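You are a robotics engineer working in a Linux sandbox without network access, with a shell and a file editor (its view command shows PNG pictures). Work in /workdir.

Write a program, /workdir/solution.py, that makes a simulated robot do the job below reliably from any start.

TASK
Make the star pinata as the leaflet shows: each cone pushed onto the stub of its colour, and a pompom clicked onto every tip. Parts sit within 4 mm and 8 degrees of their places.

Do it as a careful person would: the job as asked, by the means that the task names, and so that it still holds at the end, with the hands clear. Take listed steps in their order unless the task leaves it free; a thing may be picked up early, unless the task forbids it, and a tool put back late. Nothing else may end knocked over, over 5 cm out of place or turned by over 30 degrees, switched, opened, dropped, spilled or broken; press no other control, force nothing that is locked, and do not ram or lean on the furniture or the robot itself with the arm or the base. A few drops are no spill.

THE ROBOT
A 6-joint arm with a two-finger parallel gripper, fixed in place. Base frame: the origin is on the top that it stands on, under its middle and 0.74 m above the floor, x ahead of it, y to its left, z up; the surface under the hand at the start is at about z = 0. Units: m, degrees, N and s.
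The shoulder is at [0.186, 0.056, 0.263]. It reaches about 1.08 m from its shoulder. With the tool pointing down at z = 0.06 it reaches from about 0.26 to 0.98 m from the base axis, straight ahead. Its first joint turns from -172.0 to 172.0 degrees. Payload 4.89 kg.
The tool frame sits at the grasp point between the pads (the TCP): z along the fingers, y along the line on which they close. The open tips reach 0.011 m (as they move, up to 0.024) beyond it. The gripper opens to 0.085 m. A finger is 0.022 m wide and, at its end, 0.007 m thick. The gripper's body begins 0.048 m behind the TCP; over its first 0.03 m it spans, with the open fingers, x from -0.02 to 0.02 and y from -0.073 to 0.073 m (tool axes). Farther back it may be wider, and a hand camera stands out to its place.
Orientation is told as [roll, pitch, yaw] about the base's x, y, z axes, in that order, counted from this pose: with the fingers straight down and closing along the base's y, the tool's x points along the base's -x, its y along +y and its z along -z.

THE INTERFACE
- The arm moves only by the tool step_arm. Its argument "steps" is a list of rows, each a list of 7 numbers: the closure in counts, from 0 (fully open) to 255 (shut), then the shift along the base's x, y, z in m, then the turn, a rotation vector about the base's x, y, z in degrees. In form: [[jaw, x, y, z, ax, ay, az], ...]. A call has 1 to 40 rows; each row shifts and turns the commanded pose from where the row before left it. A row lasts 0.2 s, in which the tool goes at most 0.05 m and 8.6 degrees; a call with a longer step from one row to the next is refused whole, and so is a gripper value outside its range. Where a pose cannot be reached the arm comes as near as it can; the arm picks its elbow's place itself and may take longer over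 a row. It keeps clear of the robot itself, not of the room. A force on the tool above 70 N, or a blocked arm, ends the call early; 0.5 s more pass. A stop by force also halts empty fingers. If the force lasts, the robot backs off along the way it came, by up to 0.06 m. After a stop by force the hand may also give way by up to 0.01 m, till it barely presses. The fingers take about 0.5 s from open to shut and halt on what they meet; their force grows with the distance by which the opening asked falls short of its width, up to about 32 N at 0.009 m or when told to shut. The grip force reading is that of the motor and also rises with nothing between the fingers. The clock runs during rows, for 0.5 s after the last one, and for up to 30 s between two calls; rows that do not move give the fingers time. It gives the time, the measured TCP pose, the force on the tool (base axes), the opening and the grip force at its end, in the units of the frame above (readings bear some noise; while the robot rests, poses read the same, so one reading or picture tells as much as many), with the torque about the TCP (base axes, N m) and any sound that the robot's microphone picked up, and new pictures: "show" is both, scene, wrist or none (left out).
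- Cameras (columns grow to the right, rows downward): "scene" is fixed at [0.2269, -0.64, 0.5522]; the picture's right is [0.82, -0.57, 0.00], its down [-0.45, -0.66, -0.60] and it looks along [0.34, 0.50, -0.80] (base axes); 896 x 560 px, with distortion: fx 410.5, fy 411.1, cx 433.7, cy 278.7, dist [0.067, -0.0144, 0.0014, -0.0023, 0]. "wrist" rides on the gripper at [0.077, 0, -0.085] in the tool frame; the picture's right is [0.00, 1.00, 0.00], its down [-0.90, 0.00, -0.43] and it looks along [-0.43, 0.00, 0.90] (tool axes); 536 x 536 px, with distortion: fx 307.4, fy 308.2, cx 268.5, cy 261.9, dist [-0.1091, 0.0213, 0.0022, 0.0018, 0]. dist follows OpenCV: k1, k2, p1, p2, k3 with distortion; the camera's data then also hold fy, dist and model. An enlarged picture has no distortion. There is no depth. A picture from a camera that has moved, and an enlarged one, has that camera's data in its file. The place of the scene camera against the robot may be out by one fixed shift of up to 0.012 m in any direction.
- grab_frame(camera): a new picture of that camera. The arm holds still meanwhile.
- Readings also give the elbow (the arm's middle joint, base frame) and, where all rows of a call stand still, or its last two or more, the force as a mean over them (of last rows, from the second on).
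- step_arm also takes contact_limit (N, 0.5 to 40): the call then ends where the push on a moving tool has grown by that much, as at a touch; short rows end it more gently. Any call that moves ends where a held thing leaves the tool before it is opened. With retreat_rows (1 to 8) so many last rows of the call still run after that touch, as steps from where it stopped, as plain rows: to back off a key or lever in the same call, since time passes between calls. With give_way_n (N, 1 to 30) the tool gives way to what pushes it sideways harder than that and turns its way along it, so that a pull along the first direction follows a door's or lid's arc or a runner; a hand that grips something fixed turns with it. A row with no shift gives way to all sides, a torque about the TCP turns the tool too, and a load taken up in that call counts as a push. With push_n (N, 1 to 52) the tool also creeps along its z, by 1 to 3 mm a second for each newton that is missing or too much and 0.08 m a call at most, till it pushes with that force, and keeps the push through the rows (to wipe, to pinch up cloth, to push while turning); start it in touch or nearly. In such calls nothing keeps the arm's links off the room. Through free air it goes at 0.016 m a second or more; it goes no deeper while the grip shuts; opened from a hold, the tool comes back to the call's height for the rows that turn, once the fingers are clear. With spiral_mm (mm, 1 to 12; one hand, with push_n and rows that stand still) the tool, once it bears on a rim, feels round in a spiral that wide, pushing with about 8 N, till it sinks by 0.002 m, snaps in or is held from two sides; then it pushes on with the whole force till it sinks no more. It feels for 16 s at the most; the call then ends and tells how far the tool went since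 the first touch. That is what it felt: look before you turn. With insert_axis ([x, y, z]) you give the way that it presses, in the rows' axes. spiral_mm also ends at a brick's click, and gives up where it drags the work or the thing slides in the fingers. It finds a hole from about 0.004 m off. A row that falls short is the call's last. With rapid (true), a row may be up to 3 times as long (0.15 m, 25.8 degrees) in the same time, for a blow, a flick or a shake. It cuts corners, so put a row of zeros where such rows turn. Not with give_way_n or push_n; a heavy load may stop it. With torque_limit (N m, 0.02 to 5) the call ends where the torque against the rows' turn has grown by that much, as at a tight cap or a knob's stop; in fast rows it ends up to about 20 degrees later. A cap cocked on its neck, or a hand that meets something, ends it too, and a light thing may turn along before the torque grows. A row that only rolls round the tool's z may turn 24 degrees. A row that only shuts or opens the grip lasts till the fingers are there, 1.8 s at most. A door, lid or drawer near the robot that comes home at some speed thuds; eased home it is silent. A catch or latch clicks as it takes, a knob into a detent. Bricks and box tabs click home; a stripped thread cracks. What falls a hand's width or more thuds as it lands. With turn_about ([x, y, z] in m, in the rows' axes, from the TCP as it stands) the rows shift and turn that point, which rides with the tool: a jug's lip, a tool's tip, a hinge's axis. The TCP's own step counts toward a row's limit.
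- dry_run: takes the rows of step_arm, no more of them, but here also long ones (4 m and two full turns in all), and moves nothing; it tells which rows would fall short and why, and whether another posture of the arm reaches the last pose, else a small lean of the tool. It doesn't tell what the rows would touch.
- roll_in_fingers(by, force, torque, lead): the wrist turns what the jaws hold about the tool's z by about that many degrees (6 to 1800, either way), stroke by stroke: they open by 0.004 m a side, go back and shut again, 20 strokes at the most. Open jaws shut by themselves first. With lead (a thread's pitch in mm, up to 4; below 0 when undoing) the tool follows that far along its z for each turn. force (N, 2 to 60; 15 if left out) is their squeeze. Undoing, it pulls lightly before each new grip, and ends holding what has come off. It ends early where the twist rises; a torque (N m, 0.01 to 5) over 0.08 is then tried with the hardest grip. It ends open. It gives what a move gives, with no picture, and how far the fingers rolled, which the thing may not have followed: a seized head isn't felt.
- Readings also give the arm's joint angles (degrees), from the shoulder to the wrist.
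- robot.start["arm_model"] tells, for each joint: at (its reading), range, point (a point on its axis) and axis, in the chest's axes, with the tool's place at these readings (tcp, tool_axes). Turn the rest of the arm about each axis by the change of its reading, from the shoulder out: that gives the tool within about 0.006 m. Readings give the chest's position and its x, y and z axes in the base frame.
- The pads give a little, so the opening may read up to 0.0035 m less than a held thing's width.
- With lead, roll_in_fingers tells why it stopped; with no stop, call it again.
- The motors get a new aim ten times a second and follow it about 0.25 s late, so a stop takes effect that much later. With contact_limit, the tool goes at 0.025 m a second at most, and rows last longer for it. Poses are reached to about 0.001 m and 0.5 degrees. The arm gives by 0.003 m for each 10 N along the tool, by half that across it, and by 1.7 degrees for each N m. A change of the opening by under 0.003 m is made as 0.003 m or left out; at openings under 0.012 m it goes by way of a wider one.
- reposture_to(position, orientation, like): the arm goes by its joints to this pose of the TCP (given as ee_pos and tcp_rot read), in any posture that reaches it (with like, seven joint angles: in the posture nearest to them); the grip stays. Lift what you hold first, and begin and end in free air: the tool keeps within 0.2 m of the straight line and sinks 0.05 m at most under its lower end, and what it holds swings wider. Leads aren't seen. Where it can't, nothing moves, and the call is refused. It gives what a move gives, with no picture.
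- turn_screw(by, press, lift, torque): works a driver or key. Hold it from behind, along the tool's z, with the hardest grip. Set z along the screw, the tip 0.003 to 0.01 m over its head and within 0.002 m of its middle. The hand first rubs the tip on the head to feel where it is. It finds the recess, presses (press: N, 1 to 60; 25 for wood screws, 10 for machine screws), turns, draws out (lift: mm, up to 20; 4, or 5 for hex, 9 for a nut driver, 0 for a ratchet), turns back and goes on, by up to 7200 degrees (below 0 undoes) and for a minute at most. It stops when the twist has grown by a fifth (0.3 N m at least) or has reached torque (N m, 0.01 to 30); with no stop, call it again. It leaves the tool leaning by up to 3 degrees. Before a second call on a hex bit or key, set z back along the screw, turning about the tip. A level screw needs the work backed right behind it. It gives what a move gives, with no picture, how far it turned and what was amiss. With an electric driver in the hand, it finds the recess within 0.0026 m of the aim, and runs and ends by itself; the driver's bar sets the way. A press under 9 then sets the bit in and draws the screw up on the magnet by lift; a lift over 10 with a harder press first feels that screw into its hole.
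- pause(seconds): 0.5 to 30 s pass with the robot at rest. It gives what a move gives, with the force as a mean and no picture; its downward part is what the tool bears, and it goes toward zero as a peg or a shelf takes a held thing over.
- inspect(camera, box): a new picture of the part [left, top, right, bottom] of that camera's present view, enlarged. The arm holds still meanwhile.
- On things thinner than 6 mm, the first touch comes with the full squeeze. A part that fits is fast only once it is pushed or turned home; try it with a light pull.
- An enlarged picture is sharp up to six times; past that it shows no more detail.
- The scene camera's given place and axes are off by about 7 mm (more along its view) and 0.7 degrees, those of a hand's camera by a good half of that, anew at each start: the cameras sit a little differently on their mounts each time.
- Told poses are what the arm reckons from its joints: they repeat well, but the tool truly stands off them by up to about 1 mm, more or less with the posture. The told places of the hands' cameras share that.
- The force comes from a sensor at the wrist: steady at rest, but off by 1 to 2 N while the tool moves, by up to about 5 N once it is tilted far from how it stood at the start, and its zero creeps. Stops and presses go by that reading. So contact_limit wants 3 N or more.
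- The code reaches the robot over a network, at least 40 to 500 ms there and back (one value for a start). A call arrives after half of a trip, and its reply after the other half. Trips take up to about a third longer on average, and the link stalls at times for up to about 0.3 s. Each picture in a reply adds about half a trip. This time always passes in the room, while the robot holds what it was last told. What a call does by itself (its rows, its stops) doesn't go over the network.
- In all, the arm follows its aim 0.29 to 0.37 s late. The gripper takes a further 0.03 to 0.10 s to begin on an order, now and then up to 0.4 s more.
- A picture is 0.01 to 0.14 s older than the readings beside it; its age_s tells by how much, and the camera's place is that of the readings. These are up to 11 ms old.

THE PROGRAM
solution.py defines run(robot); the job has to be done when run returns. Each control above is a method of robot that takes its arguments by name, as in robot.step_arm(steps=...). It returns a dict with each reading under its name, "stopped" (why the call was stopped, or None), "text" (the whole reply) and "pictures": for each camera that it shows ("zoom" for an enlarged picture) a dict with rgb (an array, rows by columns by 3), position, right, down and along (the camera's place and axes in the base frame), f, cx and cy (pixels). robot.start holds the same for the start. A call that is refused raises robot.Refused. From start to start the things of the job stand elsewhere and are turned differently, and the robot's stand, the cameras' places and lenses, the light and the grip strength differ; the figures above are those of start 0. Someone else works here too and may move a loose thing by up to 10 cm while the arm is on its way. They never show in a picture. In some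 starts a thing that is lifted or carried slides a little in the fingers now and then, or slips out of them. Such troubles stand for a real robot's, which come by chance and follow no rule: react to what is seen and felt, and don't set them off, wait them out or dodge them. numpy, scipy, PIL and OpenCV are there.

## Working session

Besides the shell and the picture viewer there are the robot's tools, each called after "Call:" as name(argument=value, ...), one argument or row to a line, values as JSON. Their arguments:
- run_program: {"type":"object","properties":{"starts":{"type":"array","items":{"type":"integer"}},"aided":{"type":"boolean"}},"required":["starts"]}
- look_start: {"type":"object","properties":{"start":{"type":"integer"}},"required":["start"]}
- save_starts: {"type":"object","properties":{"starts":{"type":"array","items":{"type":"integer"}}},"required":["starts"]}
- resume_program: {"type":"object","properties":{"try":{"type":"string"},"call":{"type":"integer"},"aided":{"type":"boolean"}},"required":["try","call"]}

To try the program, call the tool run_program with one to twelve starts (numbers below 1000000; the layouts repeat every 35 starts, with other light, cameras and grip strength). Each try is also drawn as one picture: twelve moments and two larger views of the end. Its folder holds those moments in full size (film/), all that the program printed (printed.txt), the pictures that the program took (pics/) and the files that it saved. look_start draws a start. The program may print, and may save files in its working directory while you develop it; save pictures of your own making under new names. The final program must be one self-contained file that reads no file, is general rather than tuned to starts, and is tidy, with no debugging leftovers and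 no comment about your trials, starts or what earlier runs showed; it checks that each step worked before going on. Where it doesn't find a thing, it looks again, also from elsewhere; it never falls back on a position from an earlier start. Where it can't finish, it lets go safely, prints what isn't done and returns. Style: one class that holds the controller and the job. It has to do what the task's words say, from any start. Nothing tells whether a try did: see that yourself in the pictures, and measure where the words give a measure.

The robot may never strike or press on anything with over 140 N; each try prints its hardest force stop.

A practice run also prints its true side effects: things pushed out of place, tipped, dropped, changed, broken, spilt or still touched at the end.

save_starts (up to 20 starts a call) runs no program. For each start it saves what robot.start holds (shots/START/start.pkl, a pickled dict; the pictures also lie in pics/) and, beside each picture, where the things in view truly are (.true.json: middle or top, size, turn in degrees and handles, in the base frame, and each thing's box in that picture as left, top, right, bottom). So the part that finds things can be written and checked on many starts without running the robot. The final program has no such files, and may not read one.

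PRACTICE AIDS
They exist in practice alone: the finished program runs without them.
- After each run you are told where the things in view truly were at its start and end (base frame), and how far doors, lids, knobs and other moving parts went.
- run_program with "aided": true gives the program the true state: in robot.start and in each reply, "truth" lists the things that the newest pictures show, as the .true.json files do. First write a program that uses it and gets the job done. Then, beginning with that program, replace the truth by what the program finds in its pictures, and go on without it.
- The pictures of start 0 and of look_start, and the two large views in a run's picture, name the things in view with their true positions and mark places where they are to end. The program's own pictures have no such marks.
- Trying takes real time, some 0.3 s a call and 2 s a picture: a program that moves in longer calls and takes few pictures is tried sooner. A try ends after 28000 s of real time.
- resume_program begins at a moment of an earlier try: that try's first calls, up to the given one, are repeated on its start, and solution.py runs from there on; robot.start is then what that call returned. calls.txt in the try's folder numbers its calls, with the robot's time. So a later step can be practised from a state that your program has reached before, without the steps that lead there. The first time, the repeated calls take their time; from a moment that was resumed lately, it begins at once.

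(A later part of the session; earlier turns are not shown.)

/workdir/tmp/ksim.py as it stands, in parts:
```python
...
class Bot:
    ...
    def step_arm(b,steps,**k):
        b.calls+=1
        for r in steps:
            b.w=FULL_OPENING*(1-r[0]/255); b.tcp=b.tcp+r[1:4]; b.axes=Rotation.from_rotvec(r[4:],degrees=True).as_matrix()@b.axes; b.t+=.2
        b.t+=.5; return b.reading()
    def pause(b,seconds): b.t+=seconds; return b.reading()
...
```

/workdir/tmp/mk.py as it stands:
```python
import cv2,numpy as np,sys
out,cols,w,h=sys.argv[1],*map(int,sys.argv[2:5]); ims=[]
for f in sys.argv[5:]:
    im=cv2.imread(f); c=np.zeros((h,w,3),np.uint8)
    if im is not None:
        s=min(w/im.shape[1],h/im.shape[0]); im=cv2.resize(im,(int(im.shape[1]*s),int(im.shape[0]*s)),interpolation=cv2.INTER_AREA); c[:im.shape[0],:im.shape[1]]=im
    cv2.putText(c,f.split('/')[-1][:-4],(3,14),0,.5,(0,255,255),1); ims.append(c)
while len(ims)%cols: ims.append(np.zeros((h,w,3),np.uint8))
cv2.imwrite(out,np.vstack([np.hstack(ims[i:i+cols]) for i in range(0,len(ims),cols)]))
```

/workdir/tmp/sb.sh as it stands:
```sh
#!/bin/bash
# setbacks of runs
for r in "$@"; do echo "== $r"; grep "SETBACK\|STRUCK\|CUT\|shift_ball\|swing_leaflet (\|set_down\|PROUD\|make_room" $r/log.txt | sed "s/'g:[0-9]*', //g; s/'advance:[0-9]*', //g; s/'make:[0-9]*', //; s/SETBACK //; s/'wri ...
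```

Call:
run_program(
  starts=[7,11,33,13,24,30],
  aided=true,
)

```text
start 7: the program ran to its end; ended at 1877 s after 1239 calls; force stops 0; side effects: none; picture: runs/032_start7/film.png
truly, at the start (base frame, m): pinata ball middle [0.644, -0.414, 0.092], turned -173.0 degrees; red cone middle [0.874, -0.407, 0.05], turned 58.0 degrees; yellow cone middle [0.5, -0.3, 0.05], turned -96.0 degrees; blue cone middle [1.011, -0.299, 0.05], turned 137.0 degrees; orange cone middle [0.444, -0.386, 0.05], turned 40.0 degrees; green cone middle [0.971, -0.383, 0.05], turned 23.0 degrees; purple cone middle [0.362, -0.261, 0.05], turned -22.0 degrees; pink cone middle [0.792, -0.392, 0.05], turned 78.0 degrees; gold rosette middle [0.254, -0.525, 0.005], turned -141.0 degrees; white pompom middle [0.264, -0.254, 0.013], turned -126.0 degrees; white pompom middle [0.335, -0.454, 0.013], turned 105.0 degrees; white pompom middle [0.107, -0.308, 0.013], turned 2.0 degrees; white pompom middle [0.761, -0.286, 0.013], turned -64.0 degrees; white pompom middle [0.808, -0.494, 0.013], turned 60.0 degrees; white pompom middle [0.99, -0.479, 0.013], turned -31.0 degrees; white pompom middle [0.839, -0.223, 0.013], turned 51.0 degrees
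truly, at the end (base frame, m): pinata ball middle [0.569, -0.375, 0.092], turned 177.0 degrees; red cone middle [0.463, -0.369, 0.117], turned 82.0 degrees; yellow cone middle [0.512, -0.464, 0.117], turned 147.0 degrees; blue cone middle [0.615, -0.47, 0.117], turned -158.0 degrees; orange cone middle [0.674, -0.381, 0.117], turned -81.0 degrees; green cone middle [0.626, -0.288, 0.117], turned 144.0 degrees; purple cone middle [0.521, -0.282, 0.117], turned 30.0 degrees; pink cone middle [0.569, -0.376, 0.213], turned 79.0 degrees; gold rosette middle [0.568, -0.375, 0.159], turned -75.0 degrees; white pompom middle [0.484, -0.508, 0.124], turned -17.0 degrees; white pompom middle [0.412, -0.365, 0.124], turned -95.0 degrees; white pompom middle [0.569, -0.376, 0.264], turned 131.0 degrees; white pompom middle [0.637, -0.516, 0.123], turned -158.0 degrees; white pompom middle [0.497, -0.236, 0.124], turned 71.0 degrees; white pompom middle [0.654, -0.245, 0.125], turned 2.0 degrees; white pompom middle [0.725, -0.384, 0.123], turned 1.0 degrees
fitted 15 clicked 7 setbacks 3 pics 212 cpu 96

start 11: the program ran to its end; ended at 1685 s after 1015 calls; force stops 0; side effects: none; picture: runs/032_start11/film.png
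truly, at the start (base frame, m): pinata ball middle [0.327, -0.604, 0.092], turned -47.0 degrees; red cone middle [0.119, -0.294, 0.05], turned -21.0 degrees; yellow cone middle [0.496, -0.9, 0.05], turned 54.0 degrees; blue cone middle [0.325, -0.085, 0.05], turned 101.0 degrees; orange cone middle [0.307, -0.757, 0.05], turned 148.0 degrees; green cone middle [0.226, -0.388, 0.05], turned 24.0 degrees; purple cone middle [0.349, -0.874, 0.05], turned 33.0 degrees; pink cone middle [0.321, -0.337, 0.05], turned 92.0 degrees; gold rosette middle [0.249, -0.858, 0.005], turned -85.0 degrees; white pompom middle [0.53, -0.429, 0.013], turned 147.0 degrees; white pompom middle [0.476, -0.656, 0.013], turned -119.0 degrees; white pompom middle [0.408, -0.466, 0.013], turned 65.0 degrees; white pompom middle [0.332, -0.427, 0.013], turned -169.0 degrees; white pompom middle [0.447, -0.4, 0.013], turned -28.0 degrees; white pompom middle [0.461, -0.325, 0.013], turned -41.0 degrees
truly, at the end (base frame, m): pinata ball middle [0.372, -0.554, 0.092], turned -36.0 degrees; red cone middle [0.458, -0.615, 0.117], turned 100.0 degrees; yellow cone middle [0.468, -0.511, 0.117], turned 113.0 degrees; blue cone middle [0.384, -0.449, 0.117], turned 130.0 degrees; orange cone middle [0.287, -0.493, 0.117], turned 63.0 degrees; green cone middle [0.276, -0.598, 0.117], turned 119.0 degrees; purple cone middle [0.361, -0.659, 0.117], turned 89.0 degrees; pink cone middle [0.372, -0.554, 0.213], turned 102.0 degrees; gold rosette middle [0.372, -0.554, 0.159], turned -75.0 degrees; white pompom middle [0.245, -0.462, 0.124], turned -124.0 degrees; white pompom middle [0.23, -0.62, 0.124], turned 116.0 degrees; white pompom middle [0.514, -0.489, 0.125], turned -103.0 degrees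; white pompom middle [0.501, -0.644, 0.124], turned -131.0 degrees; white pompom middle [0.39, -0.399, 0.124], turned -4.0 degrees; white pompom middle [0.356, -0.71, 0.123], turned -2.0 degrees; white pompom middle [0.372, -0.554, 0.264], turned -31.0 degrees
fitted 15 clicked 7 setbacks 1 pics 170 cpu 68

start 33: the program ran to its end; ended at 959 s after 612 calls; force stops 0; side effects: pn yellow broken; picture: runs/032_start33/film.png
truly, at the start (base frame, m): pinata ball middle [0.502, -0.273, 0.092], turned -102.0 degrees; red cone middle [0.734, -0.297, 0.05], turned -154.0 degrees; yellow cone middle [0.379, -0.328, 0.05], turned -7.0 degrees; blue cone middle [0.876, -0.252, 0.05], turned -83.0 degrees; orange cone middle [0.261, -0.531, 0.05], turned 99.0 degrees; green cone middle [0.964, -0.489, 0.05], turned -60.0 degrees; purple cone middle [0.35, -0.248, 0.05], turned -166.0 degrees; pink cone middle [0.631, -0.463, 0.05], turned -61.0 degrees; gold rosette middle [0.415, -0.462, 0.005], turned 61.0 degrees; white pompom middle [0.348, -0.554, 0.013], turned -27.0 degrees; white pompom middle [0.13, -0.455, 0.013], turned -35.0 degrees; white pompom middle [0.218, -0.469, 0.013], turned -164.0 degrees; white pompom middle [0.537, -0.547, 0.013], turned 53.0 degrees; white pompom middle [0.791, -0.442, 0.013], turned -23.0 degrees; white pompom middle [0.814, -0.302, 0.013], turned -120.0 degrees; white pompom middle [0.855, -0.476, 0.013], turned -37.0 degrees
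truly, at the end (base frame, m): pinata ball middle [0.542, -0.315, 0.092], turned -122.0 degrees; red cone middle [0.487, -0.405, 0.117], turned -27.0 degrees; yellow cone middle [0.381, -0.33, 0.05], turned -9.0 degrees; blue cone middle [0.876, -0.252, 0.05], turned -83.0 degrees; orange cone middle [0.596, -0.227, 0.119], turned 139.0 degrees; green cone middle [0.492, -0.223, 0.117], turned 28.0 degrees; purple cone middle [0.437, -0.312, 0.117], turned 105.0 degrees; pink cone middle [0.631, -0.463, 0.05], turned -61.0 degrees; gold rosette middle [0.415, -0.462, 0.005], turned 61.0 degrees; white pompom middle [0.348, -0.554, 0.013], turned -27.0 degrees; white pompom middle [0.13, -0.455, 0.013], turned -35.0 degrees; white pompom middle [0.218, -0.469, 0.013], turned -164.0 degrees; white pompom middle [0.537, -0.547, 0.013], turned 53.0 degrees; white pompom middle [0.791, -0.442, 0.013], turned -23.0 degrees; white pompom middle [0.814, -0.302, 0.013], turned -120.0 degrees; white pompom middle [0.855, -0.476, 0.013], turned -37.0 degrees
Not finished, as the fingers have missed the cone. Not done: cone on blue, cone on yellow, rosette on pink, cone on pink, pompom on pink, pompom on green, pompom on purple, pompom on red, pompom on yellow, pompom on blue, pompom on orange
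fitted 4 clicked 0 setbacks 15 pics 128 cpu 112

start 13: the program ran to its end; ended at 1692 s after 1095 calls; force stops 0; side effects: none; picture: runs/032_start13/film.png
truly, at the start (base frame, m): pinata ball middle [0.547, -0.31, 0.092], turned 97.0 degrees; red cone middle [0.751, -0.103, 0.05], turned -14.0 degrees; yellow cone middle [0.411, -0.363, 0.05], turned 100.0 degrees; blue cone middle [0.903, -0.407, 0.05], turned -61.0 degrees; orange cone middle [0.384, -0.198, 0.05], turned -109.0 degrees; green cone middle [0.726, -0.501, 0.05], turned 59.0 degrees; purple cone middle [0.483, -0.454, 0.05], turned -79.0 degrees; pink cone middle [0.728, -0.397, 0.05], turned -178.0 degrees; gold rosette middle [0.093, -0.425, 0.005], turned 104.0 degrees; white pompom middle [0.189, -0.486, 0.013], turned 11.0 degrees; white pompom middle [0.237, -0.232, 0.013], turned -93.0 degrees; white pompom middle [0.518, -0.531, 0.013], turned -47.0 degrees; white pompom middle [0.956, -0.285, 0.013], turned -164.0 degrees; white pompom middle [0.791, -0.493, 0.013], turned 114.0 degrees; white pompom middle [0.658, -0.261, 0.013], turned -172.0 degrees; white pompom middle [0.79, -0.395, 0.013], turned -89.0 degrees
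truly, at the end (base frame, m): pinata ball middle [0.551, -0.317, 0.092], turned 117.0 degrees; red cone middle [0.504, -0.224, 0.117], turned -118.0 degrees; yellow cone middle [0.446, -0.31, 0.117], turned 102.0 degrees; blue cone middle [0.494, -0.406, 0.117], turned 143.0 degrees; orange cone middle [0.599, -0.411, 0.118], turned 175.0 degrees; green cone middle [0.656, -0.322, 0.117], turned 68.0 degrees; purple cone middle [0.61, -0.229, 0.117], turned -38.0 degrees; pink cone middle [0.551, -0.318, 0.213], turned -178.0 degrees; gold rosette middle [0.551, -0.317, 0.159], turned 165.0 degrees; white pompom middle [0.639, -0.187, 0.123], turned -43.0 degrees; white pompom middle [0.466, -0.449, 0.123], turned -22.0 degrees; white pompom middle [0.395, -0.306, 0.124], turned 78.0 degrees; white pompom middle [0.622, -0.457, 0.125], turned 35.0 degrees; white pompom middle [0.551, -0.318, 0.264], turned 114.0 degrees; white pompom middle [0.708, -0.325, 0.124], turned -83.0 degrees; white pompom middle [0.48, -0.178, 0.125], turned 15.0 degrees
fitted 15 clicked 7 setbacks 4 pics 187 cpu 72

start 24: the program ran to its end; ended at 1567 s after 1031 calls; force stops 0; side effects: none; picture: runs/032_start24/film.png
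truly, at the start (base frame, m): pinata ball middle [0.451, -0.552, 0.092], turned 52.0 degrees; red cone middle [0.424, -0.39, 0.05], turned 121.0 degrees; yellow cone middle [0.277, -0.696, 0.05], turned -179.0 degrees; blue cone middle [0.305, -0.622, 0.05], turned 92.0 degrees; orange cone middle [0.278, -0.776, 0.05], turned -12.0 degrees; green cone middle [0.232, -0.629, 0.05], turned 160.0 degrees; purple cone middle [0.192, -0.747, 0.05], turned -9.0 degrees; pink cone middle [0.268, -0.391, 0.05], turned -110.0 degrees; gold rosette middle [0.444, -0.713, 0.005], turned -180.0 degrees; white pompom middle [0.336, -0.775, 0.013], turned -112.0 degrees; white pompom middle [0.242, -0.881, 0.013], turned 99.0 degrees; white pompom middle [0.34, -0.826, 0.013], turned 103.0 degrees; white pompom middle [0.242, -0.288, 0.013], turned -11.0 degrees; white pompom middle [0.508, -0.377, 0.013], turned -106.0 degrees; white pompom middle [0.32, -0.308, 0.013], turned -81.0 degrees; white pompom middle [0.373, -0.062, 0.013], turned 175.0 degrees
truly, at the end (base frame, m): pinata ball middle [0.444, -0.509, 0.092], turned 37.0 degrees; red cone middle [0.528, -0.446, 0.117], turned -65.0 degrees; yellow cone middle [0.43, -0.405, 0.117], turned -164.0 degrees; blue cone middle [0.347, -0.468, 0.117], turned -125.0 degrees; orange cone middle [0.359, -0.572, 0.117], turned -38.0 degrees; green cone middle [0.458, -0.614, 0.117], turned 7.0 degrees; purple cone middle [0.542, -0.549, 0.117], turned -109.0 degrees; pink cone middle [0.444, -0.509, 0.213], turned -150.0 degrees; gold rosette middle [0.444, -0.509, 0.159], turned -169.0 degrees; white pompom middle [0.569, -0.415, 0.123], turned 121.0 degrees; white pompom middle [0.422, -0.354, 0.125], turned 7.0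 degrees; white pompom middle [0.589, -0.568, 0.123], turned -115.0 degrees; white pompom middle [0.317, -0.602, 0.123], turned -42.0 degrees; white pompom middle [0.465, -0.665, 0.123], turned 6.0 degrees; white pompom middle [0.444, -0.509, 0.264], turned -70.0 degrees; white pompom middle [0.3, -0.447, 0.123], turned 83.0 degrees
fitted 15 clicked 7 setbacks 0 pics 171 cpu 68

start 30: the program ran to its end; ended at 1414 s after 977 calls; force stops 0; side effects: none; picture: runs/032_start30/film.png
truly, at the start (base frame, m): pinata ball middle [0.443, -0.367, 0.092], turned 165.0 degrees; red cone middle [0.543, -0.223, 0.05], turned -79.0 degrees; yellow cone middle [0.203, -0.178, 0.05], turned -80.0 degrees; blue cone middle [0.901, -0.524, 0.05], turned -106.0 degrees; orange cone middle [0.308, -0.432, 0.05], turned 6.0 degrees; green cone middle [0.721, -0.327, 0.05], turned 104.0 degrees; purple cone middle [0.234, -0.354, 0.05], turned -63.0 degrees; pink cone middle [0.612, -0.37, 0.05], turned -136.0 degrees; gold rosette middle [0.19, -0.515, 0.005], turned -170.0 degrees; white pompom middle [0.468, -0.49, 0.013], turned -34.0 degrees; white pompom middle [0.166, -0.348, 0.013], turned -153.0 degrees; white pompom middle [0.383, -0.539, 0.013], turned 175.0 degrees; white pompom middle [0.852, -0.381, 0.013], turned -178.0 degrees; white pompom middle [0.627, -0.478, 0.013], turned -57.0 degrees; white pompom middle [0.705, -0.396, 0.013], turned 48.0 degrees; white pompom middle [0.965, -0.504, 0.013], turned -50.0 degrees
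truly, at the end (base frame, m): pinata ball middle [0.45, -0.366, 0.092], turned 167.0 degrees; red cone middle [0.348, -0.34, 0.117], turned -108.0 degrees; yellow cone middle [0.378, -0.442, 0.117], turned -43.0 degrees; blue cone middle [0.481, -0.466, 0.117], turned -163.0 degrees; orange cone middle [0.553, -0.39, 0.117], turned -99.0 degrees; green cone middle [0.522, -0.288, 0.117], turned -48.0 degrees; purple cone middle [0.421, -0.264, 0.117], turned 12.0 degrees; pink cone middle [0.45, -0.366, 0.213], turned -141.0 degrees; gold rosette middle [0.45, -0.366, 0.159], turned -127.0 degrees; white pompom middle [0.603, -0.402, 0.123], turned -104.0 degrees; white pompom middle [0.496, -0.515, 0.124], turned 22.0 degrees; white pompom middle [0.408, -0.215, 0.124], turned -166.0 degrees; white pompom middle [0.298, -0.327, 0.124], turned -93.0 degrees; white pompom middle [0.556, -0.25, 0.123], turned 141.0 degrees; white pompom middle [0.342, -0.48, 0.123], turned -14.0 degrees; white pompom middle [0.45, -0.366, 0.264], turned -66.0 degrees
fitted 15 clicked 7 setbacks 0 pics 166 cpu 61
```

```bash
cd /workdir && tmp/sb.sh runs/032_*; grep -n "yellow" runs/032_start33/log.txt | head -20 | cut -c1-200
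```

```text
== runs/032_start11
[116] shift_ball (True, [327.4, -603.4], 313, 'to', [367.4, -543.4], 323, 17.8)
[146]   make_room cpu 6
[179] set_down -> [469.8, -764.5]
[1513] the pompom has not clicked ['click:1734']
[1581] set_down -> [186.1, -760.7]
== runs/032_start13
[12] swing_leaflet ([492.6, -131.5], np.float64(1.4), 0.0, np.float64(1.4))
[127] swing_leaflet ([486.9, -110.1], np.float64(-0.3), np.float64(1.4), np.float64(7.0))
[194] shift_ball (True, [546.9, -310.6], 97, 'to', [546.9, -310.6], 117, 17.8)
[459] the cone does not go on ['fetch:1854', 'fit:1701']
[1148] the pompom has not clicked ['click:1734']
[1178] the pompom is not where it was ['fetch:1852', 'pick:1518']
[1263] the pompom has not clicked ['click:1734']
[1588] set_down -> [790.4, -223.5]
== runs/032_start24
[114] shift_ball (True, [450.5, -553.0], 52, 'to', [430.5, -533.0], 32, 17.8)
[257] set_down -> [228.0, -454.2]
[374] CUT [-63.   70.3  40.3  75.4 126.6 -41.2] stopped in row 4: the force on the tool changed by as much as was asked; the commanded pose now lies o
[377] set_down -> [371.1, -659.0]
[385] shift_ball (True, [436.0, -528.4], 38, 'to', [436.0, -508.4], 38, 17.8)
== runs/032_start30
[113] swing_leaflet ([534.5, -106.8], np.float64(-1.1), 0.0, np.float64(3.5))
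== runs/032_start33
[13] swing_leaflet ([492.4, -137.7], np.float64(1.4), 0.0, np.float64(2.8))
[126] swing_leaflet ([480.9, -121.3], np.float64(-1.5), np.float64(2.8), np.float64(10.5))
[192] shift_ball (True, [500.6, -274.0], 258, 'to', [540.6, -314.0], 238, 17.8)
[243]   make_room cpu 55
[518] CUT [-77.8  41.6 106.7 101.3  65.   21.6] stopped in row 1: the held thing left the tool; the commanded pose is now the measured one ['heard: cr
[523] the fingers have missed the cone ['fetch:1852', 'pick:1536']
[557] the fingers have missed the cone ['fetch:1852', 'pick:1536']
[590] the fingers have missed the cone ['fetch:1852', 'pick:1536']
[688] the cone is not where it was ['fetch:1852', 'pick:1518']
[713] the fingers have missed the cone ['fetch:1852', 'pick:1536']
[733] the cone is not where it was ['fetch:1852', 'pick:1518']
[750] the cone is not where it was ['fetch:1852', 'pick:1518']
[780] the fingers have missed the cone ['fetch:1852', 'pick:1536']
[815] the fingers have missed the cone ['fetch:1852', 'pick:1536']
[836] the cone is not where it was ['fetch:1852', 'pick:1518']
[870] the fingers have missed the cone ['fetch:1852', 'pick:1536']
[893] the cone is not where it was ['fetch:1852', 'pick:1518']
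[910] the cone is not where it was ['fetch:1852', 'pick:1518']
[926] the cone is not where it was ['fetch:1852', 'pick:1518']
[956] the fingers have missed the cone ['fetch:1852', 'pick:1536']
== runs/032_start7
[141] set_down -> [825.4, -298.1]
[153] there is no room for the hand ['relocate:1787', 'pick:1510', 'best_way:1135']
[182] there is no spot to set the cone down ['<genexpr>:1810', 'relocate:1789', 'set_down:1592']
[202] set_down -> [614.4, -210.2]
[247] set_down -> [687.5, -218.3]
[254] shift_ball (True, [644.7, -415.1], 186, 'to', [624.7, -335.1], 186, 17.8)
[318] set_down -> [899.4, -419.3]
[359] set_down -> [636.4, -476.8]
[408] set_down -> [505.8, -427.0]
[444] set_down -> [446.5, -477.6]
[444]   make_room cpu 8
[451] shift_ball (True, [625.1, -336.3], 187, 'to', [565.1, -376.3], 177, 17.8)
[515] set_down -> [672.1, -324.0]
[1023] the ball is not where it was ['fetch:1854', 'fit:1685', 'measure_seat:1633']
[1664] set_down -> [770.9, -302.3]
[1785] set_down -> [802.3, -268.3]
58:[509] pick ('cone', 'yellow', 'upright', [377.2, -328.3], 52, ('yellow',))
65:[539] pick ('cone', 'yellow', 'upright', [377.9, -328.1], 52, ('yellow',))
70:[573] pick ('cone', 'yellow', 'upright', [378.1, -328.0], 52, ('yellow',))
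87:[683] pick ('cone', 'yellow', 'upright', [378.1, -327.8], 52, ('yellow',))
92:[700] pick ('cone', 'yellow', 'upright', [380.2, -329.2], 52, ('yellow',))
97:[728] pick ('cone', 'yellow', 'upright', [375.8, -326.2], 52, ('yellow',))
102:[740] survey ([('cone', 'yellow')], (0.42, array([ 0.3758, -0.3262,  0.    ])))
104:[745] pick ('cone', 'yellow', 'upright', [378.0, -327.0], 52, ('yellow',))
109:[757] survey ([('cone', 'yellow')], (0.42, array([ 0.378, -0.327,  0.   ])))
111:[762] pick ('cone', 'yellow', 'upright', [378.4, -327.5], 52, ('yellow',))
118:[799] pick ('cone', 'yellow', 'upright', [381.8, -330.2], 52, ('yellow',))
125:[829] pick ('cone', 'yellow', 'upright', [381.9, -330.4], 52, ('yellow',))
130:[843] survey ([('cone', 'yellow')], (0.42, array([ 0.3819, -0.3304,  0.    ])))
132:[852] pick ('cone', 'yellow', 'upright', [380.7, -329.5], 52, ('yellow',))
139:[886] pick ('cone', 'yellow', 'upright', [383.2, -332.7], 52, ('yellow',))
146:[905] pick ('cone', 'yellow', 'upright', [381.3, -329.7], 52, ('yellow',))
153:[921] pick ('cone', 'yellow', 'upright', [382.4, -332.7], 52, ('yellow',))
160:[938] pick ('cone', 'yellow', 'upright', [380.4, -331.6], 52, ('yellow',))
```

```bash
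cd /workdir && sed -n 55,72p runs/032_start33/log.txt | cut -c1-420; grep "pick ->" runs/032_start33/log.txt; grep -n "^ *[0-9]*" runs/032_start33/calls.txt | awk '{print}' | grep -E " (50[5-9]|51[0-9]|52[0-3])\.[0-9]" | cut -c1-260; grep -h "pick ->" runs/03[12]_*/log.txt | awk -F'[(,)]' '$2>0.035 && $2<0.045 {print $2,$3}' | sort | tr '\n' ';'
```

```text
[493]   slide 19.6/20.0 True end(h,v) [0.6, 1.1] 4(-0.5,1.1):1.5(0.9,-0.1) 5(-0.4,0.2):0.9(0.3,0.8) 11(-0.0,0.6):0.7(-0.9,-0.3) 13(-0.1,0.2):0.4(-0.2,0.9) 15(0.2,0.4):0.2(-1.4,-0.3) 16(-0.3,0.3):1.3(2.3,1.9) 20(-0.0,0.6):2.2(1.4,-0.2) 20(-0.7,0.8):-0.9(-0.6,-2.7) 22(0.6,1.1):2.4(-0.9,-0.2)
[496] ---- call 298 fitted 3 clicked 0
[504] look_at_ball -> (59, [541.3, -315.4], 238.3, 12)
[509] pick ('cone', 'yellow', 'upright', [377.2, -328.3], 52, ('yellow',))
[514]   refit 61 [0.7, 0.1] share 0.99 upright 0
[518] CUT [-77.8  41.6 106.7 101.3  65.   21.6] stopped in row 1: the held thing left the tool; the commanded pose is now the measured one ['wrist_force: [-1.1, -1.2, 2.6]', 'mean force: [-1.15, -1.1, 2.85]', 'gripper_width: 0.038', 'grip_force: 0.0', 'heard: crack', 'stopped in row 1: the held thing left the tool; the commanded pose is now the measured one']
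[518] heard crack
[523] SETBACK the fingers have missed the cone ['advance:1885', 'fetch:1852', 'g:1977', 'pick:1536']
[526] ---- call 318 fitted 3 clicked 0
[534] look_at_ball -> (63, [541.5, -315.7], 238.3, 12)
[539] pick ('cone', 'yellow', 'upright', [377.9, -328.1], 52, ('yellow',))
[544]   refit 65 [0.2, 0.1] share 0.72 upright 0
[557] SETBACK the fingers have missed the cone ['advance:1885', 'fetch:1852', 'g:1977', 'pick:1536']
[560] ---- call 342 fitted 3 clicked 0
[568] look_at_ball -> (67, [541.5, -315.5], 238.3, 12)
[573] pick ('cone', 'yellow', 'upright', [378.1, -328.0], 52, ('yellow',))
[577]   refit 69 [-0.0, 0.2] share 0.76 upright 0
[590] SETBACK the fingers have missed the cone ['advance:1885', 'fetch:1852', 'g:1977', 'pick:1536']
[273] pick -> (0.0399, 10.2)
[353] pick -> (0.0399, 6.8)
[442] pick -> (0.0397, 5.6)
[621] pick -> (0.0397, 9.2)
304:304 508.1 s step_arm
305:305 509.2 s pause
306:306 509.4 s grab_frame
307:307 512.3 s step_arm
308:308 513.5 s pause
309:309 513.6 s inspect
310:310 514.8 s step_arm
311:311 516.4 s step_arm
312:312 518.2 s step_arm
313:313 519.5 s step_arm
314:314 520.7 s step_arm
315:315 521.9 s step_arm
316:316 523.1 s step_arm
0.0387  6.6;0.0387  6.9;0.0388  8.5;0.0389  10.3;0.0392  6.5;0.0393  4.0;0.0393  4.6;0.0393  4.7;0.0393  4.7;0.0393  5.5;0.0393  6.0;0.0393  6.1;0.0393  6.1;0.0393  6.3;0.0393  6.4;0.0393  6.5;0.0393  6.5;0.0393  6.5;0.0393  6.8;0.0393  7.3;0.0393  7.5;0.0395  5.9;0.0395  5.9;0.0396  4.5;0.0396  5.9;0.0396  6.1;0.0396  6.2;0.0396  6.3;0.0396  6.4;0.0396  6.4;0.0396  7.0;0.0396  9.2;0.0396  9.3;0.0397  5.4;0.0397  5.6;0.0397  5.6;0.0397  6.3;0.0397  9.2;0.0399  10.2;0.0399  4.7;0.0399  6.8;0.0399  7.2;0.0399  7.3;0.0399  7.5;0.0399  7.8;0.04  4.9;0.04  5.2;0.04  5.8;0.04  6.0;0.04  6.3;0.04  6.5;0.04  6.6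;0.04  6.7;0.04  6.9;0.04  6.9;0.04  7.0;0.04  7.0;0.0403  4.6;0.0403  5.2;0.0403  5.4;0.0403  5.5;0.0403  5.8;0.0403  6.0;0.0403  6.0;0.0403  6.3;0.0403  7.2;0.0404  3.9;0.0404  4.4;0.0404  4.9;0.0404  5.0;0.0404  5.0;0.0404  5.0;0.0404  5.1;0.0404  5.3;0.0404  5.4;0.0404  5.8;0.0404  6.0;0.0404  6.2;0.0404  6.6;0.0405  5.7;0.0405  5.7;0.0405  6.0;0.0405  6.4;0.0405  6.9;0.0405  7.3;0.0405  7.6;0.0405  7.9;0.0405  7.9;0.0405  8.5;
```

```bash
cd /workdir && ls runs/032_start33/ | grep "v06[0-5]"; cat tmp/sh2.py; python tmp/sh2.py 3 400 032_33 61 65 63; cat src/x_exp.py | head -50; cat src/y_exp.py; head -5 runs/032_start33/calls.txt
```

```text
v060.pkl
v061.pkl
v061_part.jpg
v062.pkl
v063.pkl
v063_ball.jpg
v064.pkl
v065.pkl
v065_part.jpg
import sys,glob; exec(open('/workdir/tmp/dev.py').read())
cols,size=int(sys.argv[1]),int(sys.argv[2]); ims=[]
for a in sys.argv[3:]:
    if '_' in a: run=a.replace('_','_start'); continue
    raw=a.endswith('r'); n=a.rstrip('r')
    f=[] if raw else glob.glob(f'/workdir/runs/{run}/v{int(n):03d}_*.jpg'); ims.append(cv2.imread(f[0]) if f else cv2.imdecode(pickle.load(open(f'/workdir/runs/{run}/v{int(n):03d}.pkl','rb'))['rgb'],1)[:,:,::-1].copy()); cv2.putText(ims[-1],run[9:]+':'+n,(5,25),0,.8,(0,255,255),2)
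sheet(ims,cols,size,'/workdir/tmp/a.png')
import pickle
class Pinata:
    def __init__(self, robot):
        self.robot=robot; self.reading=robot.start; self.aim=(self.tcp,self.axes); self.opening=self.reading['gripper_width']
        self.parts={}; self.ball=None; self.leaflet=None; self.held=None; self.sounds=''; self.random=np.random.default_rng(0)
    def trace(self,*a): print('[%.0f]'%self.reading['time'],*[str(x).replace('\n',' | ')[:600] for x in a])
    def truth(self,show=()):
        T={}
        for c in('scene','wrist'):
            for t in self.robot.grab_frame(camera=c)['truth']: T[(t['name'],tuple(t['centre']))]=t
        for t in T.values():
            if any(s in t['name'] for s in show) and (t['centre'][2]>0.06 or t['tilt']): print('    ',t['name'],t['centre'],t['yaw'],t['tilt'],t['foot_top_z'])
        return list(T.values())
    def shot(self,name,X=None,half=0.1,cam='wrist'):
        r=self.robot.grab_frame(camera=cam); p=r['pictures'][cam]
        if X is not None:
            d=np.asarray(X)-p['position']; z=d@p['along']; u=np.array([p['cx']+p['f']*(d@p['right'])/z,p['cy']+p['f']*(d@p['down'])/z]); h=half*p['f']/z
            r=self.robot.inspect(camera=cam,box=[int(max(0,u[0]-h)),int(max(0,u[1]-h)),int(u[0]+h),int(u[1]+h)]); p=r['pictures']['zoom']
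        cv2.imwrite(name+'.png',p['rgb'][:,:,::-1]); pickle.dump((p,{k:v for k,v in self.reading.items() if k!='pictures'},r.get('truth')),open(name+'.pkl','wb'))
    def fine(self,p,R):
        for i in range(3):
            self.glide(self.aim[0]+p-self.tcp,R)
            if np.linalg.norm(p-self.tcp)<0.0004: break
    def take(self,name,al,op,shut):
        part=self.parts[name]; psi=np.arange(0,360,10.); R=turn('z',psi)@turn('y',al)@TOOL_DOWN
        p=part.base+[0,0,0.018]-0.011*R[...,2]
        g=np.minimum(*[self.clearance(joint_angles(p-k*R[...,2],R),op,without=[name]) for k in(0,0.06)]); i=np.argmax(g); p,R=p[i],R[i]
        self.opening=op; assert self.travel(p-0.06*R[:,2],R); self.glide(p,R); self.fine(p,R); self.set_fingers(shut)
        print('took',name,psi[i],g[i].round(3),(self.tcp-p).round(4),self.reading['gripper_width'],self.reading['grip_force'])
        o=self.axes.T@(part.base-self.tcp); o[1]=0
        self.held=Record(kind=part.kind,base=o,axis=self.axes.T@UP); part.state='held'; self.glide(p+[0,0,0.06])
    def bring(self,base,axis,back):
        R=frame_along(axis,UP if abs(axis[2])<.9 else [-1,0,0])@frame_along(self.held.axis,[0,0,-1]).T; p=base-R@self.held.base
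        assert self.travel(p+(back+0.03)*axis,R); self.glide(p+back*axis,R); self.fine(p+back*axis,R); return p,R
    def probe(self,d,n,tag):
        F0=np.array(self.robot.pause(seconds=0.5)['wrist_force']); p0=self.tcp; out=[]
        for i in range(n):
            self.glide(self.aim[0]+d); F=np.array(self.reading['wrist_force'])-F0; out.append('%.1f:%.1f/%.1f%s'%(1000*(self.tcp-p0)@unit(d),-F@unit(d),np.linalg.norm(np.cross(F,unit(d))),self.reading.get('heard','')))
        print(tag,' '.join(out))
    def setup(self,T):
        n=0
        for t in T:
            c=np.array(t['centre'])
            if 'ball' in t['name']: self.ball=Record(centre=np.array([c[0],c[1],BALL_HEIGHT]),axes=turn('z',t['yaw']))
            else:
                kind=t['name'].split()[1]; name=t['name'].split()[0] if kind=='cone' else kind
                if kind=='pompom': name='pompom %d'%n; n+=1
                self.parts[name]=Record(kind=kind,base=np.array([c[0],c[1],t['foot_top_z'][0]]),axis=UP,state='loose')
def run(robot):
    s=Pinata(robot); s.explore(); l=s.leaflet
    corners=l.foot+np.array([[x,0.1485,0] for x in(-.21,.21)])@turn('z',l.bearing).T
    print('pics',COUNT[0],'leaflet',l.foot[:2].round(3),round(l.bearing,1),round(l.share,2),'corner r',np.linalg.norm(corners[:,:2]-SHOULDER[:2],axis=1).min().round(3),'mount',mm(s.mount[:3]),s.mount[3:].round(2),'ball',mm(s.ball.centre[:2]),round(s.ball.bearing%360,1),len(s.loose),s.missing(),'t',s.reading['time'])
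1 1.2 s step_arm
2 4.6 s step_arm
3 5.8 s pause
4 5.9 s grab_frame
5 8.4 s step_arm
```

View /workdir/tmp/a.png

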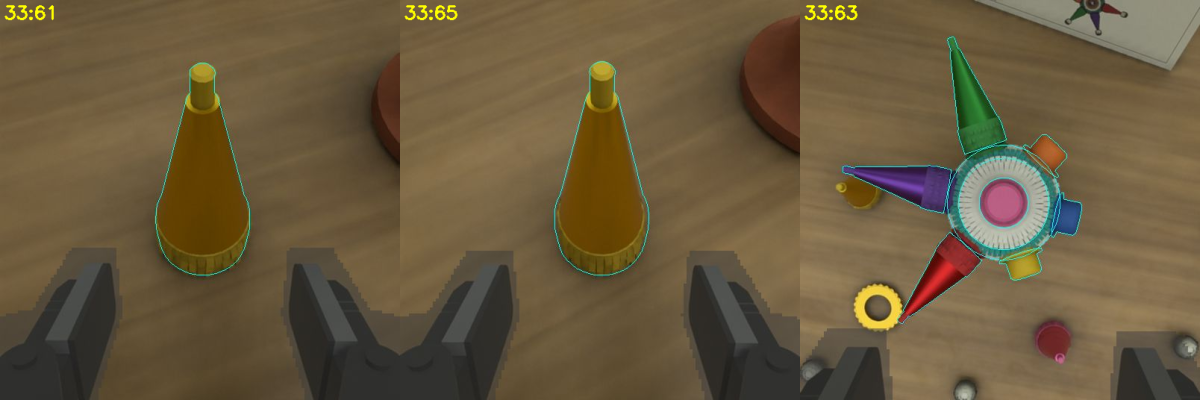

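```bash
cd /workdir && cat > solution.py <<'E'
def run(robot):
    def g(w):
        r=robot.step_arm(steps=[[round(255*(1-w/.0853)),0,0,0,0,0,0]]); print('%.4f j%d -> %.4f %.1f %s'%(w,round(255*(1-w/.0853)),r['gripper_width'],r['grip_force'],r.get('heard','')),r['wrist_force'],'t',r['time']); return r
    for w in (.040,.0393,.0386,.038,.0373,.0366,.036,.035,.034,.033):
        g(.0435)
        if g(w).get('heard'): break
E
```

```text
(no output)
```

Call:
resume_program(
  try="032_start33",
  call=311,
)

```text
start 33: the program ran to its end; ended at 524 s after 6 calls; force stops 0; side effects: pn yellow broken; picture: runs/033_start33/film.png
truly, at the start (base frame, m): pinata ball middle [0.502, -0.273, 0.092], turned -102.0 degrees; red cone middle [0.734, -0.297, 0.05], turned -154.0 degrees; yellow cone middle [0.379, -0.328, 0.05], turned -7.0 degrees; blue cone middle [0.876, -0.252, 0.05], turned -83.0 degrees; orange cone middle [0.261, -0.531, 0.05], turned 99.0 degrees; green cone middle [0.964, -0.489, 0.05], turned -60.0 degrees; purple cone middle [0.35, -0.248, 0.05], turned -166.0 degrees; pink cone middle [0.631, -0.463, 0.05], turned -61.0 degrees; gold rosette middle [0.415, -0.462, 0.005], turned 61.0 degrees; white pompom middle [0.348, -0.554, 0.013], turned -27.0 degrees; white pompom middle [0.13, -0.455, 0.013], turned -35.0 degrees; white pompom middle [0.218, -0.469, 0.013], turned -164.0 degrees; white pompom middle [0.537, -0.547, 0.013], turned 53.0 degrees; white pompom middle [0.791, -0.442, 0.013], turned -23.0 degrees; white pompom middle [0.814, -0.302, 0.013], turned -120.0 degrees; white pompom middle [0.855, -0.476, 0.013], turned -37.0 degrees
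truly, at the end (base frame, m): pinata ball middle [0.542, -0.314, 0.092], turned -122.0 degrees; red cone middle [0.488, -0.404, 0.117], turned -27.0 degrees; yellow cone middle [0.379, -0.328, 0.05], turned -7.0 degrees; blue cone middle [0.876, -0.252, 0.05], turned -83.0 degrees; green cone middle [0.493, -0.222, 0.117], turned 28.0 degrees; purple cone middle [0.437, -0.311, 0.117], turned 106.0 degrees; pink cone middle [0.631, -0.463, 0.05], turned -61.0 degrees; gold rosette middle [0.415, -0.462, 0.005], turned 61.0 degrees; white pompom middle [0.348, -0.554, 0.013], turned -27.0 degrees; white pompom middle [0.13, -0.455, 0.013], turned -35.0 degrees; white pompom middle [0.218, -0.469, 0.013], turned -164.0 degrees; white pompom middle [0.537, -0.547, 0.013], turned 53.0 degrees; white pompom middle [0.791, -0.442, 0.013], turned -23.0 degrees; white pompom middle [0.814, -0.302, 0.013], turned -120.0 degrees; white pompom middle [0.855, -0.476, 0.013], turned -37.0 degrees; leaflet middle [0.507, -0.009, 0.133], turned -8.0 degrees
0.0435 j125 -> 0.0433 0.1  [-1.1, -1.0, 2.5] t 517.6
0.0400 j135 -> 0.0403 0.0  [-0.9, -1.1, 2.7] t 518.6
0.0435 j125 -> 0.0433 0.0  [-1.1, -1.0, 2.8] t 519.6
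0.0393 j138 -> 0.0397 0.3  [-1.1, -1.2, 2.9] t 520.9
0.0435 j125 -> 0.0437 0.0  [-1.1, -1.0, 2.8] t 522.5
0.0386 j140 -> 0.0397 0.1 crack [-1.2, -0.9, 2.6] t 524.3
```

```bash
cd /workdir && cat > solution.py <<'E'
import numpy as np, cv2
def run(robot):
    def g(w,d=(0,0,0,0,0,0),n=1):
        r=robot.step_arm(steps=[[round(255*(1-w/.0853)),*d]]*n); print('%.4f j%d -> %.4f %.1f %s'%(w,round(255*(1-w/.0853)),r['gripper_width'],r['grip_force'],r.get('heard','')),r['wrist_force'],r['wrist_torque'],r['ee_pos'],'t',r['time']); return r
    def pic(n):
        p=robot.inspect(camera='wrist',box=[140,200,400,460])['pictures']['zoom']; cv2.imwrite(n+'.png',p['rgb'][:,:,::-1])
    print(robot.start['tcp_rot'],robot.start['wrist_force'])
    pic('a')
    for w in (.0435,.040):
        g(w)
    pic('b')
    for i in range(4):
        r=robot.pause(seconds=.5); print(r['gripper_width'],r['grip_force'],r.get('heard'))
    g(.040,(0,0,.002,0,0,0)); g(.0435); g(.0386); pic('c')
    for i in range(3):
        r=robot.pause(seconds=.5); print(r['gripper_width'],r['grip_force'],r.get('heard'))
    for w in (.038,.0373,.0366,.036,.035):
        g(.0435)
        if g(w).get('heard'): break
E
```

```text
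(no output)
```

Call:
resume_program(
  try="032_start33",
  call=311,
)

```text
start 33: the program ran to its end; ended at 540 s after 21 calls; force stops 0; side effects: pn yellow broken; picture: runs/034_start33/film.png
truly, at the start (base frame, m): pinata ball middle [0.502, -0.273, 0.092], turned -102.0 degrees; red cone middle [0.734, -0.297, 0.05], turned -154.0 degrees; yellow cone middle [0.379, -0.328, 0.05], turned -7.0 degrees; blue cone middle [0.876, -0.252, 0.05], turned -83.0 degrees; orange cone middle [0.261, -0.531, 0.05], turned 99.0 degrees; green cone middle [0.964, -0.489, 0.05], turned -60.0 degrees; purple cone middle [0.35, -0.248, 0.05], turned -166.0 degrees; pink cone middle [0.631, -0.463, 0.05], turned -61.0 degrees; gold rosette middle [0.415, -0.462, 0.005], turned 61.0 degrees; white pompom middle [0.348, -0.554, 0.013], turned -27.0 degrees; white pompom middle [0.13, -0.455, 0.013], turned -35.0 degrees; white pompom middle [0.218, -0.469, 0.013], turned -164.0 degrees; white pompom middle [0.537, -0.547, 0.013], turned 53.0 degrees; white pompom middle [0.791, -0.442, 0.013], turned -23.0 degrees; white pompom middle [0.814, -0.302, 0.013], turned -120.0 degrees; white pompom middle [0.855, -0.476, 0.013], turned -37.0 degrees
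truly, at the end (base frame, m): pinata ball middle [0.542, -0.314, 0.092], turned -122.0 degrees; red cone middle [0.488, -0.404, 0.117], turned -27.0 degrees; yellow cone middle [0.379, -0.327, 0.05], turned -6.0 degrees; blue cone middle [0.876, -0.252, 0.05], turned -83.0 degrees; green cone middle [0.493, -0.222, 0.117], turned 28.0 degrees; purple cone middle [0.437, -0.311, 0.117], turned 106.0 degrees; pink cone middle [0.631, -0.463, 0.05], turned -61.0 degrees; gold rosette middle [0.415, -0.462, 0.005], turned 61.0 degrees; white pompom middle [0.348, -0.554, 0.013], turned -27.0 degrees; white pompom middle [0.13, -0.455, 0.013], turned -35.0 degrees; white pompom middle [0.218, -0.469, 0.013], turned -164.0 degrees; white pompom middle [0.537, -0.547, 0.013], turned 53.0 degrees; white pompom middle [0.791, -0.442, 0.013], turned -23.0 degrees; white pompom middle [0.814, -0.302, 0.013], turned -120.0 degrees; white pompom middle [0.855, -0.476, 0.013], turned -37.0 degrees; leaflet middle [0.507, -0.009, 0.133], turned -8.0 degrees
[0.0, 51.8, -110.3] [-1.3, -0.9, 2.7]
0.0435 j125 -> 0.0433 0.0  [-1.2, -1.2, 2.5] [-0.18, 0.04, -0.14] [0.3749, -0.337, 0.024] t 517.9
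0.0400 j135 -> 0.0403 0.0  [-1.3, -1.1, 2.6] [-0.19, 0.03, -0.16] [0.3749, -0.3371, 0.024] t 518.9
0.0403 0.1 None
0.0403 0.1 None
0.0403 0.0 None
0.0403 0.1 None
0.0400 j135 -> 0.0403 0.0  [-1.0, -1.1, 2.4] [-0.16, 0.04, -0.12] [0.3747, -0.3369, 0.0261] t 524.8
0.0435 j125 -> 0.0433 0.1  [-1.2, -1.1, 2.5] [-0.18, 0.03, -0.14] [0.3747, -0.3369, 0.0261] t 526.5
0.0386 j140 -> 0.0393 3.9  [-1.0, -1.2, 2.8] [-0.18, 0.04, -0.12] [0.3747, -0.337, 0.0261] t 527.7
0.0397 3.3 None
0.0397 3.0 None
0.0393 3.7 None
0.0435 j125 -> 0.0433 0.1  [-1.0, -0.9, 2.6] [-0.2, 0.05, -0.13] [0.3747, -0.337, 0.026] t 532.6
0.0380 j141 -> 0.0376 0.1  [-1.1, -1.2, 2.5] [-0.16, 0.04, -0.12] [0.3747, -0.337, 0.026] t 534.4
0.0435 j125 -> 0.0437 0.1  [-0.9, -1.0, 2.4] [-0.18, 0.05, -0.12] [0.3747, -0.3371, 0.026] t 535.6
0.0373 j143 -> 0.0376 0.0  [-1.2, -0.8, 2.4] [-0.19, 0.03, -0.15] [0.3747, -0.3371, 0.026] t 536.8
0.0435 j125 -> 0.0437 0.1  [-1.1, -0.9, 2.4] [-0.18, 0.04, -0.14] [0.3747, -0.3371, 0.0259] t 538.0
0.0366 j146 -> 0.0359 0.0 crack [-1.0, -1.1, 2.4] [-0.17, 0.05, -0.12] [0.3747, -0.3373, 0.0261] t 539.8
```

```bash
cd /workdir && python tmp/mk.py tmp/a.png 3 500 500 runs/034_start33/{a,b,c}.png; grep -l "crack" runs/*/printed.txt runs/*/log.txt 2>/dev/null
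```

```text
runs/007_start28/printed.txt
runs/008_start28/printed.txt
runs/033_start33/printed.txt
runs/034_start33/printed.txt
runs/032_start33/log.txt
```

View /workdir/tmp/a.png

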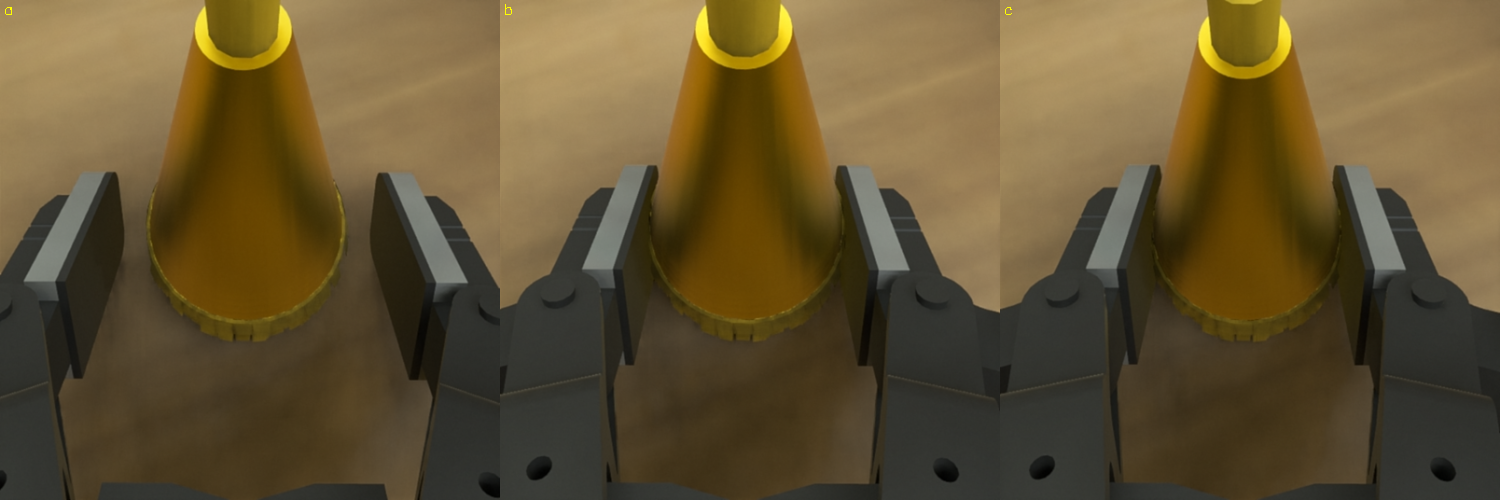

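```bash
cd /workdir && grep -n -B12 -A3 "crack" runs/007_start28/printed.txt | cut -c1-260 | head -40; echo; grep -n -B14 -A3 "crack" runs/008_start28/printed.txt | cut -c1-300 | head -50
```

```text
1-grip t 18.8 p [0.7137, -0.416, 0.0239] r [0.3, 45.0, -159.6] F [-2.5, 2.6, 4.8] T [-0.19, -0.12, -0.21] w 0.0372 23.4 stop None {'mean force': [-2.27, 2.27, 3.51]}
2-above t 29.2 p [0.5588, -0.2885, 0.2106] r [0.0, 45.0, -179.5] F [-1.2, 2.1, 0.2] T [-0.25, -0.07, -0.23] w 0.0372 22.9 stop None {}
3-[ 0.55811333 -0.28838496  0.20989879]
4-top 0 moved 2.1 F along -0.6 [-0.4 -0.2  0.6] 0.0372 []
5-top 1 moved 3.6 F along -0.3 [-0.6 -0.4  0.3] 0.0367 []
6-top 2 moved 4.9 F along -0.3 [-0.5 -0.2  0.3] 0.0367 []
7-top 3 moved 5.3 F along -2.4 [ 0.2 -0.7  2.4] 0.0367 []
8:top 4 moved 5.3 F along -5.8 [ 1.1 -3.   5.8] 0.0367 ['heard: crack']
9:top 5 moved 6.0 F along -10.3 [-0.3  0.1 10.3] 0.0376 ['heard: crack']
10-top 6 moved 6.0 F along -13.0 [ 0.3 -1.7 13. ] 0.0376 []
11-top 7 moved 6.0 F along -15.8 [ 0.2 -1.6 15.8] 0.0376 []
12-top 8 moved 6.1 F along -20.6 [ 0.7 -1.3 20.6] 0.0376 []

1-red: hard grip, lift, back
2-grip t 20.8 p [0.6857, -0.5294, 0.0222] r [-0.1, 50.1, 169.8] F [-1.9, 2.5, 2.8] T [-0.12, -0.12, -0.16] w 0.0433 0.9 stop None {'mean force': [-1.73, 2.36, 2.3]}
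3-grip t 22.0 p [0.6857, -0.5294, 0.0222] r [-0.1, 50.1, 169.7] F [-1.6, 2.7, 2.7] T [-0.14, -0.09, -0.19] w 0.0433 0.6 stop None {'mean force': [-1.8, 2.59, 2.93]}
4-grip t 24.0 p [0.6861, -0.53, 0.0224] r [-0.2, 50.2, 169.7] F [-0.9, 2.1, 4.3] T [-0.15, -0.12, -0.17] w 0.0403 0.9 stop None {'mean force': [-1.42, 2.39, 3.77]}
5-grip t 26.1 p [0.686, -0.5296, 0.0225] r [-0.2, 50.2, 169.8] F [-1.5, 2.0, 0.8] T [-0.22, -0.12, -0.18] w 0.0397 0.2 stop stopped in row 1: the held thing left the tool; the commanded pose is now the measured one {'mean force': [-1.56, 2.72, 4.24], 'stopped in row 1': 'the held thing left the tool
6-grip t 27.4 p [0.6859, -0.5295, 0.0226] r [-0.2, 50.2, 169.8] F [-1.3, 2.2, 0.4] T [-0.24, -0.11, -0.2] w 0.0393 5.9 stop None {'mean force': [-1.2, 2.19, 0.63]}
7-grip t 28.6 p [0.6859, -0.5296, 0.0226] r [-0.2, 50.2, 169.8] F [-1.2, 1.9, 0.3] T [-0.23, -0.09, -0.19] w 0.0393 7.0 stop None {'mean force': [-1.25, 2.1, 0.33]}
8-grip t 29.9 p [0.6859, -0.5296, 0.0226] r [-0.2, 50.2, 169.8] F [-1.5, 2.0, 0.1] T [-0.23, -0.11, -0.2] w 0.0389 12.0 stop None {'mean force': [-1.32, 2.04, 0.24]}
9-grip t 32.0 p [0.6858, -0.5296, 0.0227] r [-0.2, 50.2, 169.8] F [-1.1, 2.1, 0.1] T [-0.25, -0.09, -0.21] w 0.038 16.5 stop None {'mean force': [-1.31, 1.98, 0.26]}
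10-grip t 33.9 p [0.6857, -0.5296, 0.0228] r [-0.2, 50.2, 169.8] F [-1.3, 2.0, 0.4] T [-0.24, -0.09, -0.21] w 0.0372 24.1 stop None {'mean force': [-1.34, 2.05, 0.2]}
11-chest position: [0.0001, 0.0, 0.263]
12-chest axes: [[1.0, 0.0, 0.0], [0.0, 1.0, 0.0], [0.0, 0.0, 1.0]]
13-grip t 49.1 p [0.686, -0.5297, 0.0212] r [-0.2, 50.3, 169.8] F [-1.1, 1.4, 0.9] T [-0.15, 0.02, -0.13] w 0.072 0.0 stop None {'mean force': [-1.13, 2.21, 1.41]}
14-yellow: hard grip, press on table
15:grip t 75.4 p [0.2545, -0.5381, 0.0229] r [0.6, 50.2, 80.5] F [0.5, 0.4, 0.6] T [-0.04, 0.05, -0.04] w 0.0367 22.9 stop None {'mean force': [0.16, 0.62, 0.53], 'heard': 'crack'}
16-press 0 moved 0.0 F along -5.0 [-0.4 -0.1  5. ] 0.0367 []
17-press 1 moved 0.1 F along -9.4 [-1.   0.4  9.4] 0.0367 []
18-press 2 moved 0.2 F along -15.1 [-1.2  0.8 15.1] 0.0367 []
```

```bash
cd /workdir && cat > solution.py <<'E'
import numpy as np, cv2
def run(robot):
    def show(tag,r): print(tag,'-> %.4f %.1f %s'%(r['gripper_width'],r['grip_force'],r.get('heard','')),r['wrist_force'],'t',r['time']); return r
    def g(w,d=(0,0,0,0,0,0),n=1,**k):
        return show('%.4f j%d'%(w,round(255*(1-w/.0853))),robot.step_arm(steps=[[round(255*(1-w/.0853)),*d]]*n,**k))
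    def pic(n):
        p=robot.inspect(camera='wrist',box=[140,200,400,460])['pictures']['zoom']; cv2.imwrite(n+'.png',p['rgb'][:,:,::-1])
    g(.038,(0,0,.0001,0,0,0)); 
    for i in range(3): show('p',robot.pause(seconds=.5))
    pic('a')
    for w in (.034,.030,.0): 
        g(w); show('p',robot.pause(seconds=.5))
    pic('b'); g(.058); pic('c')
E
```

```text
(no output)
```

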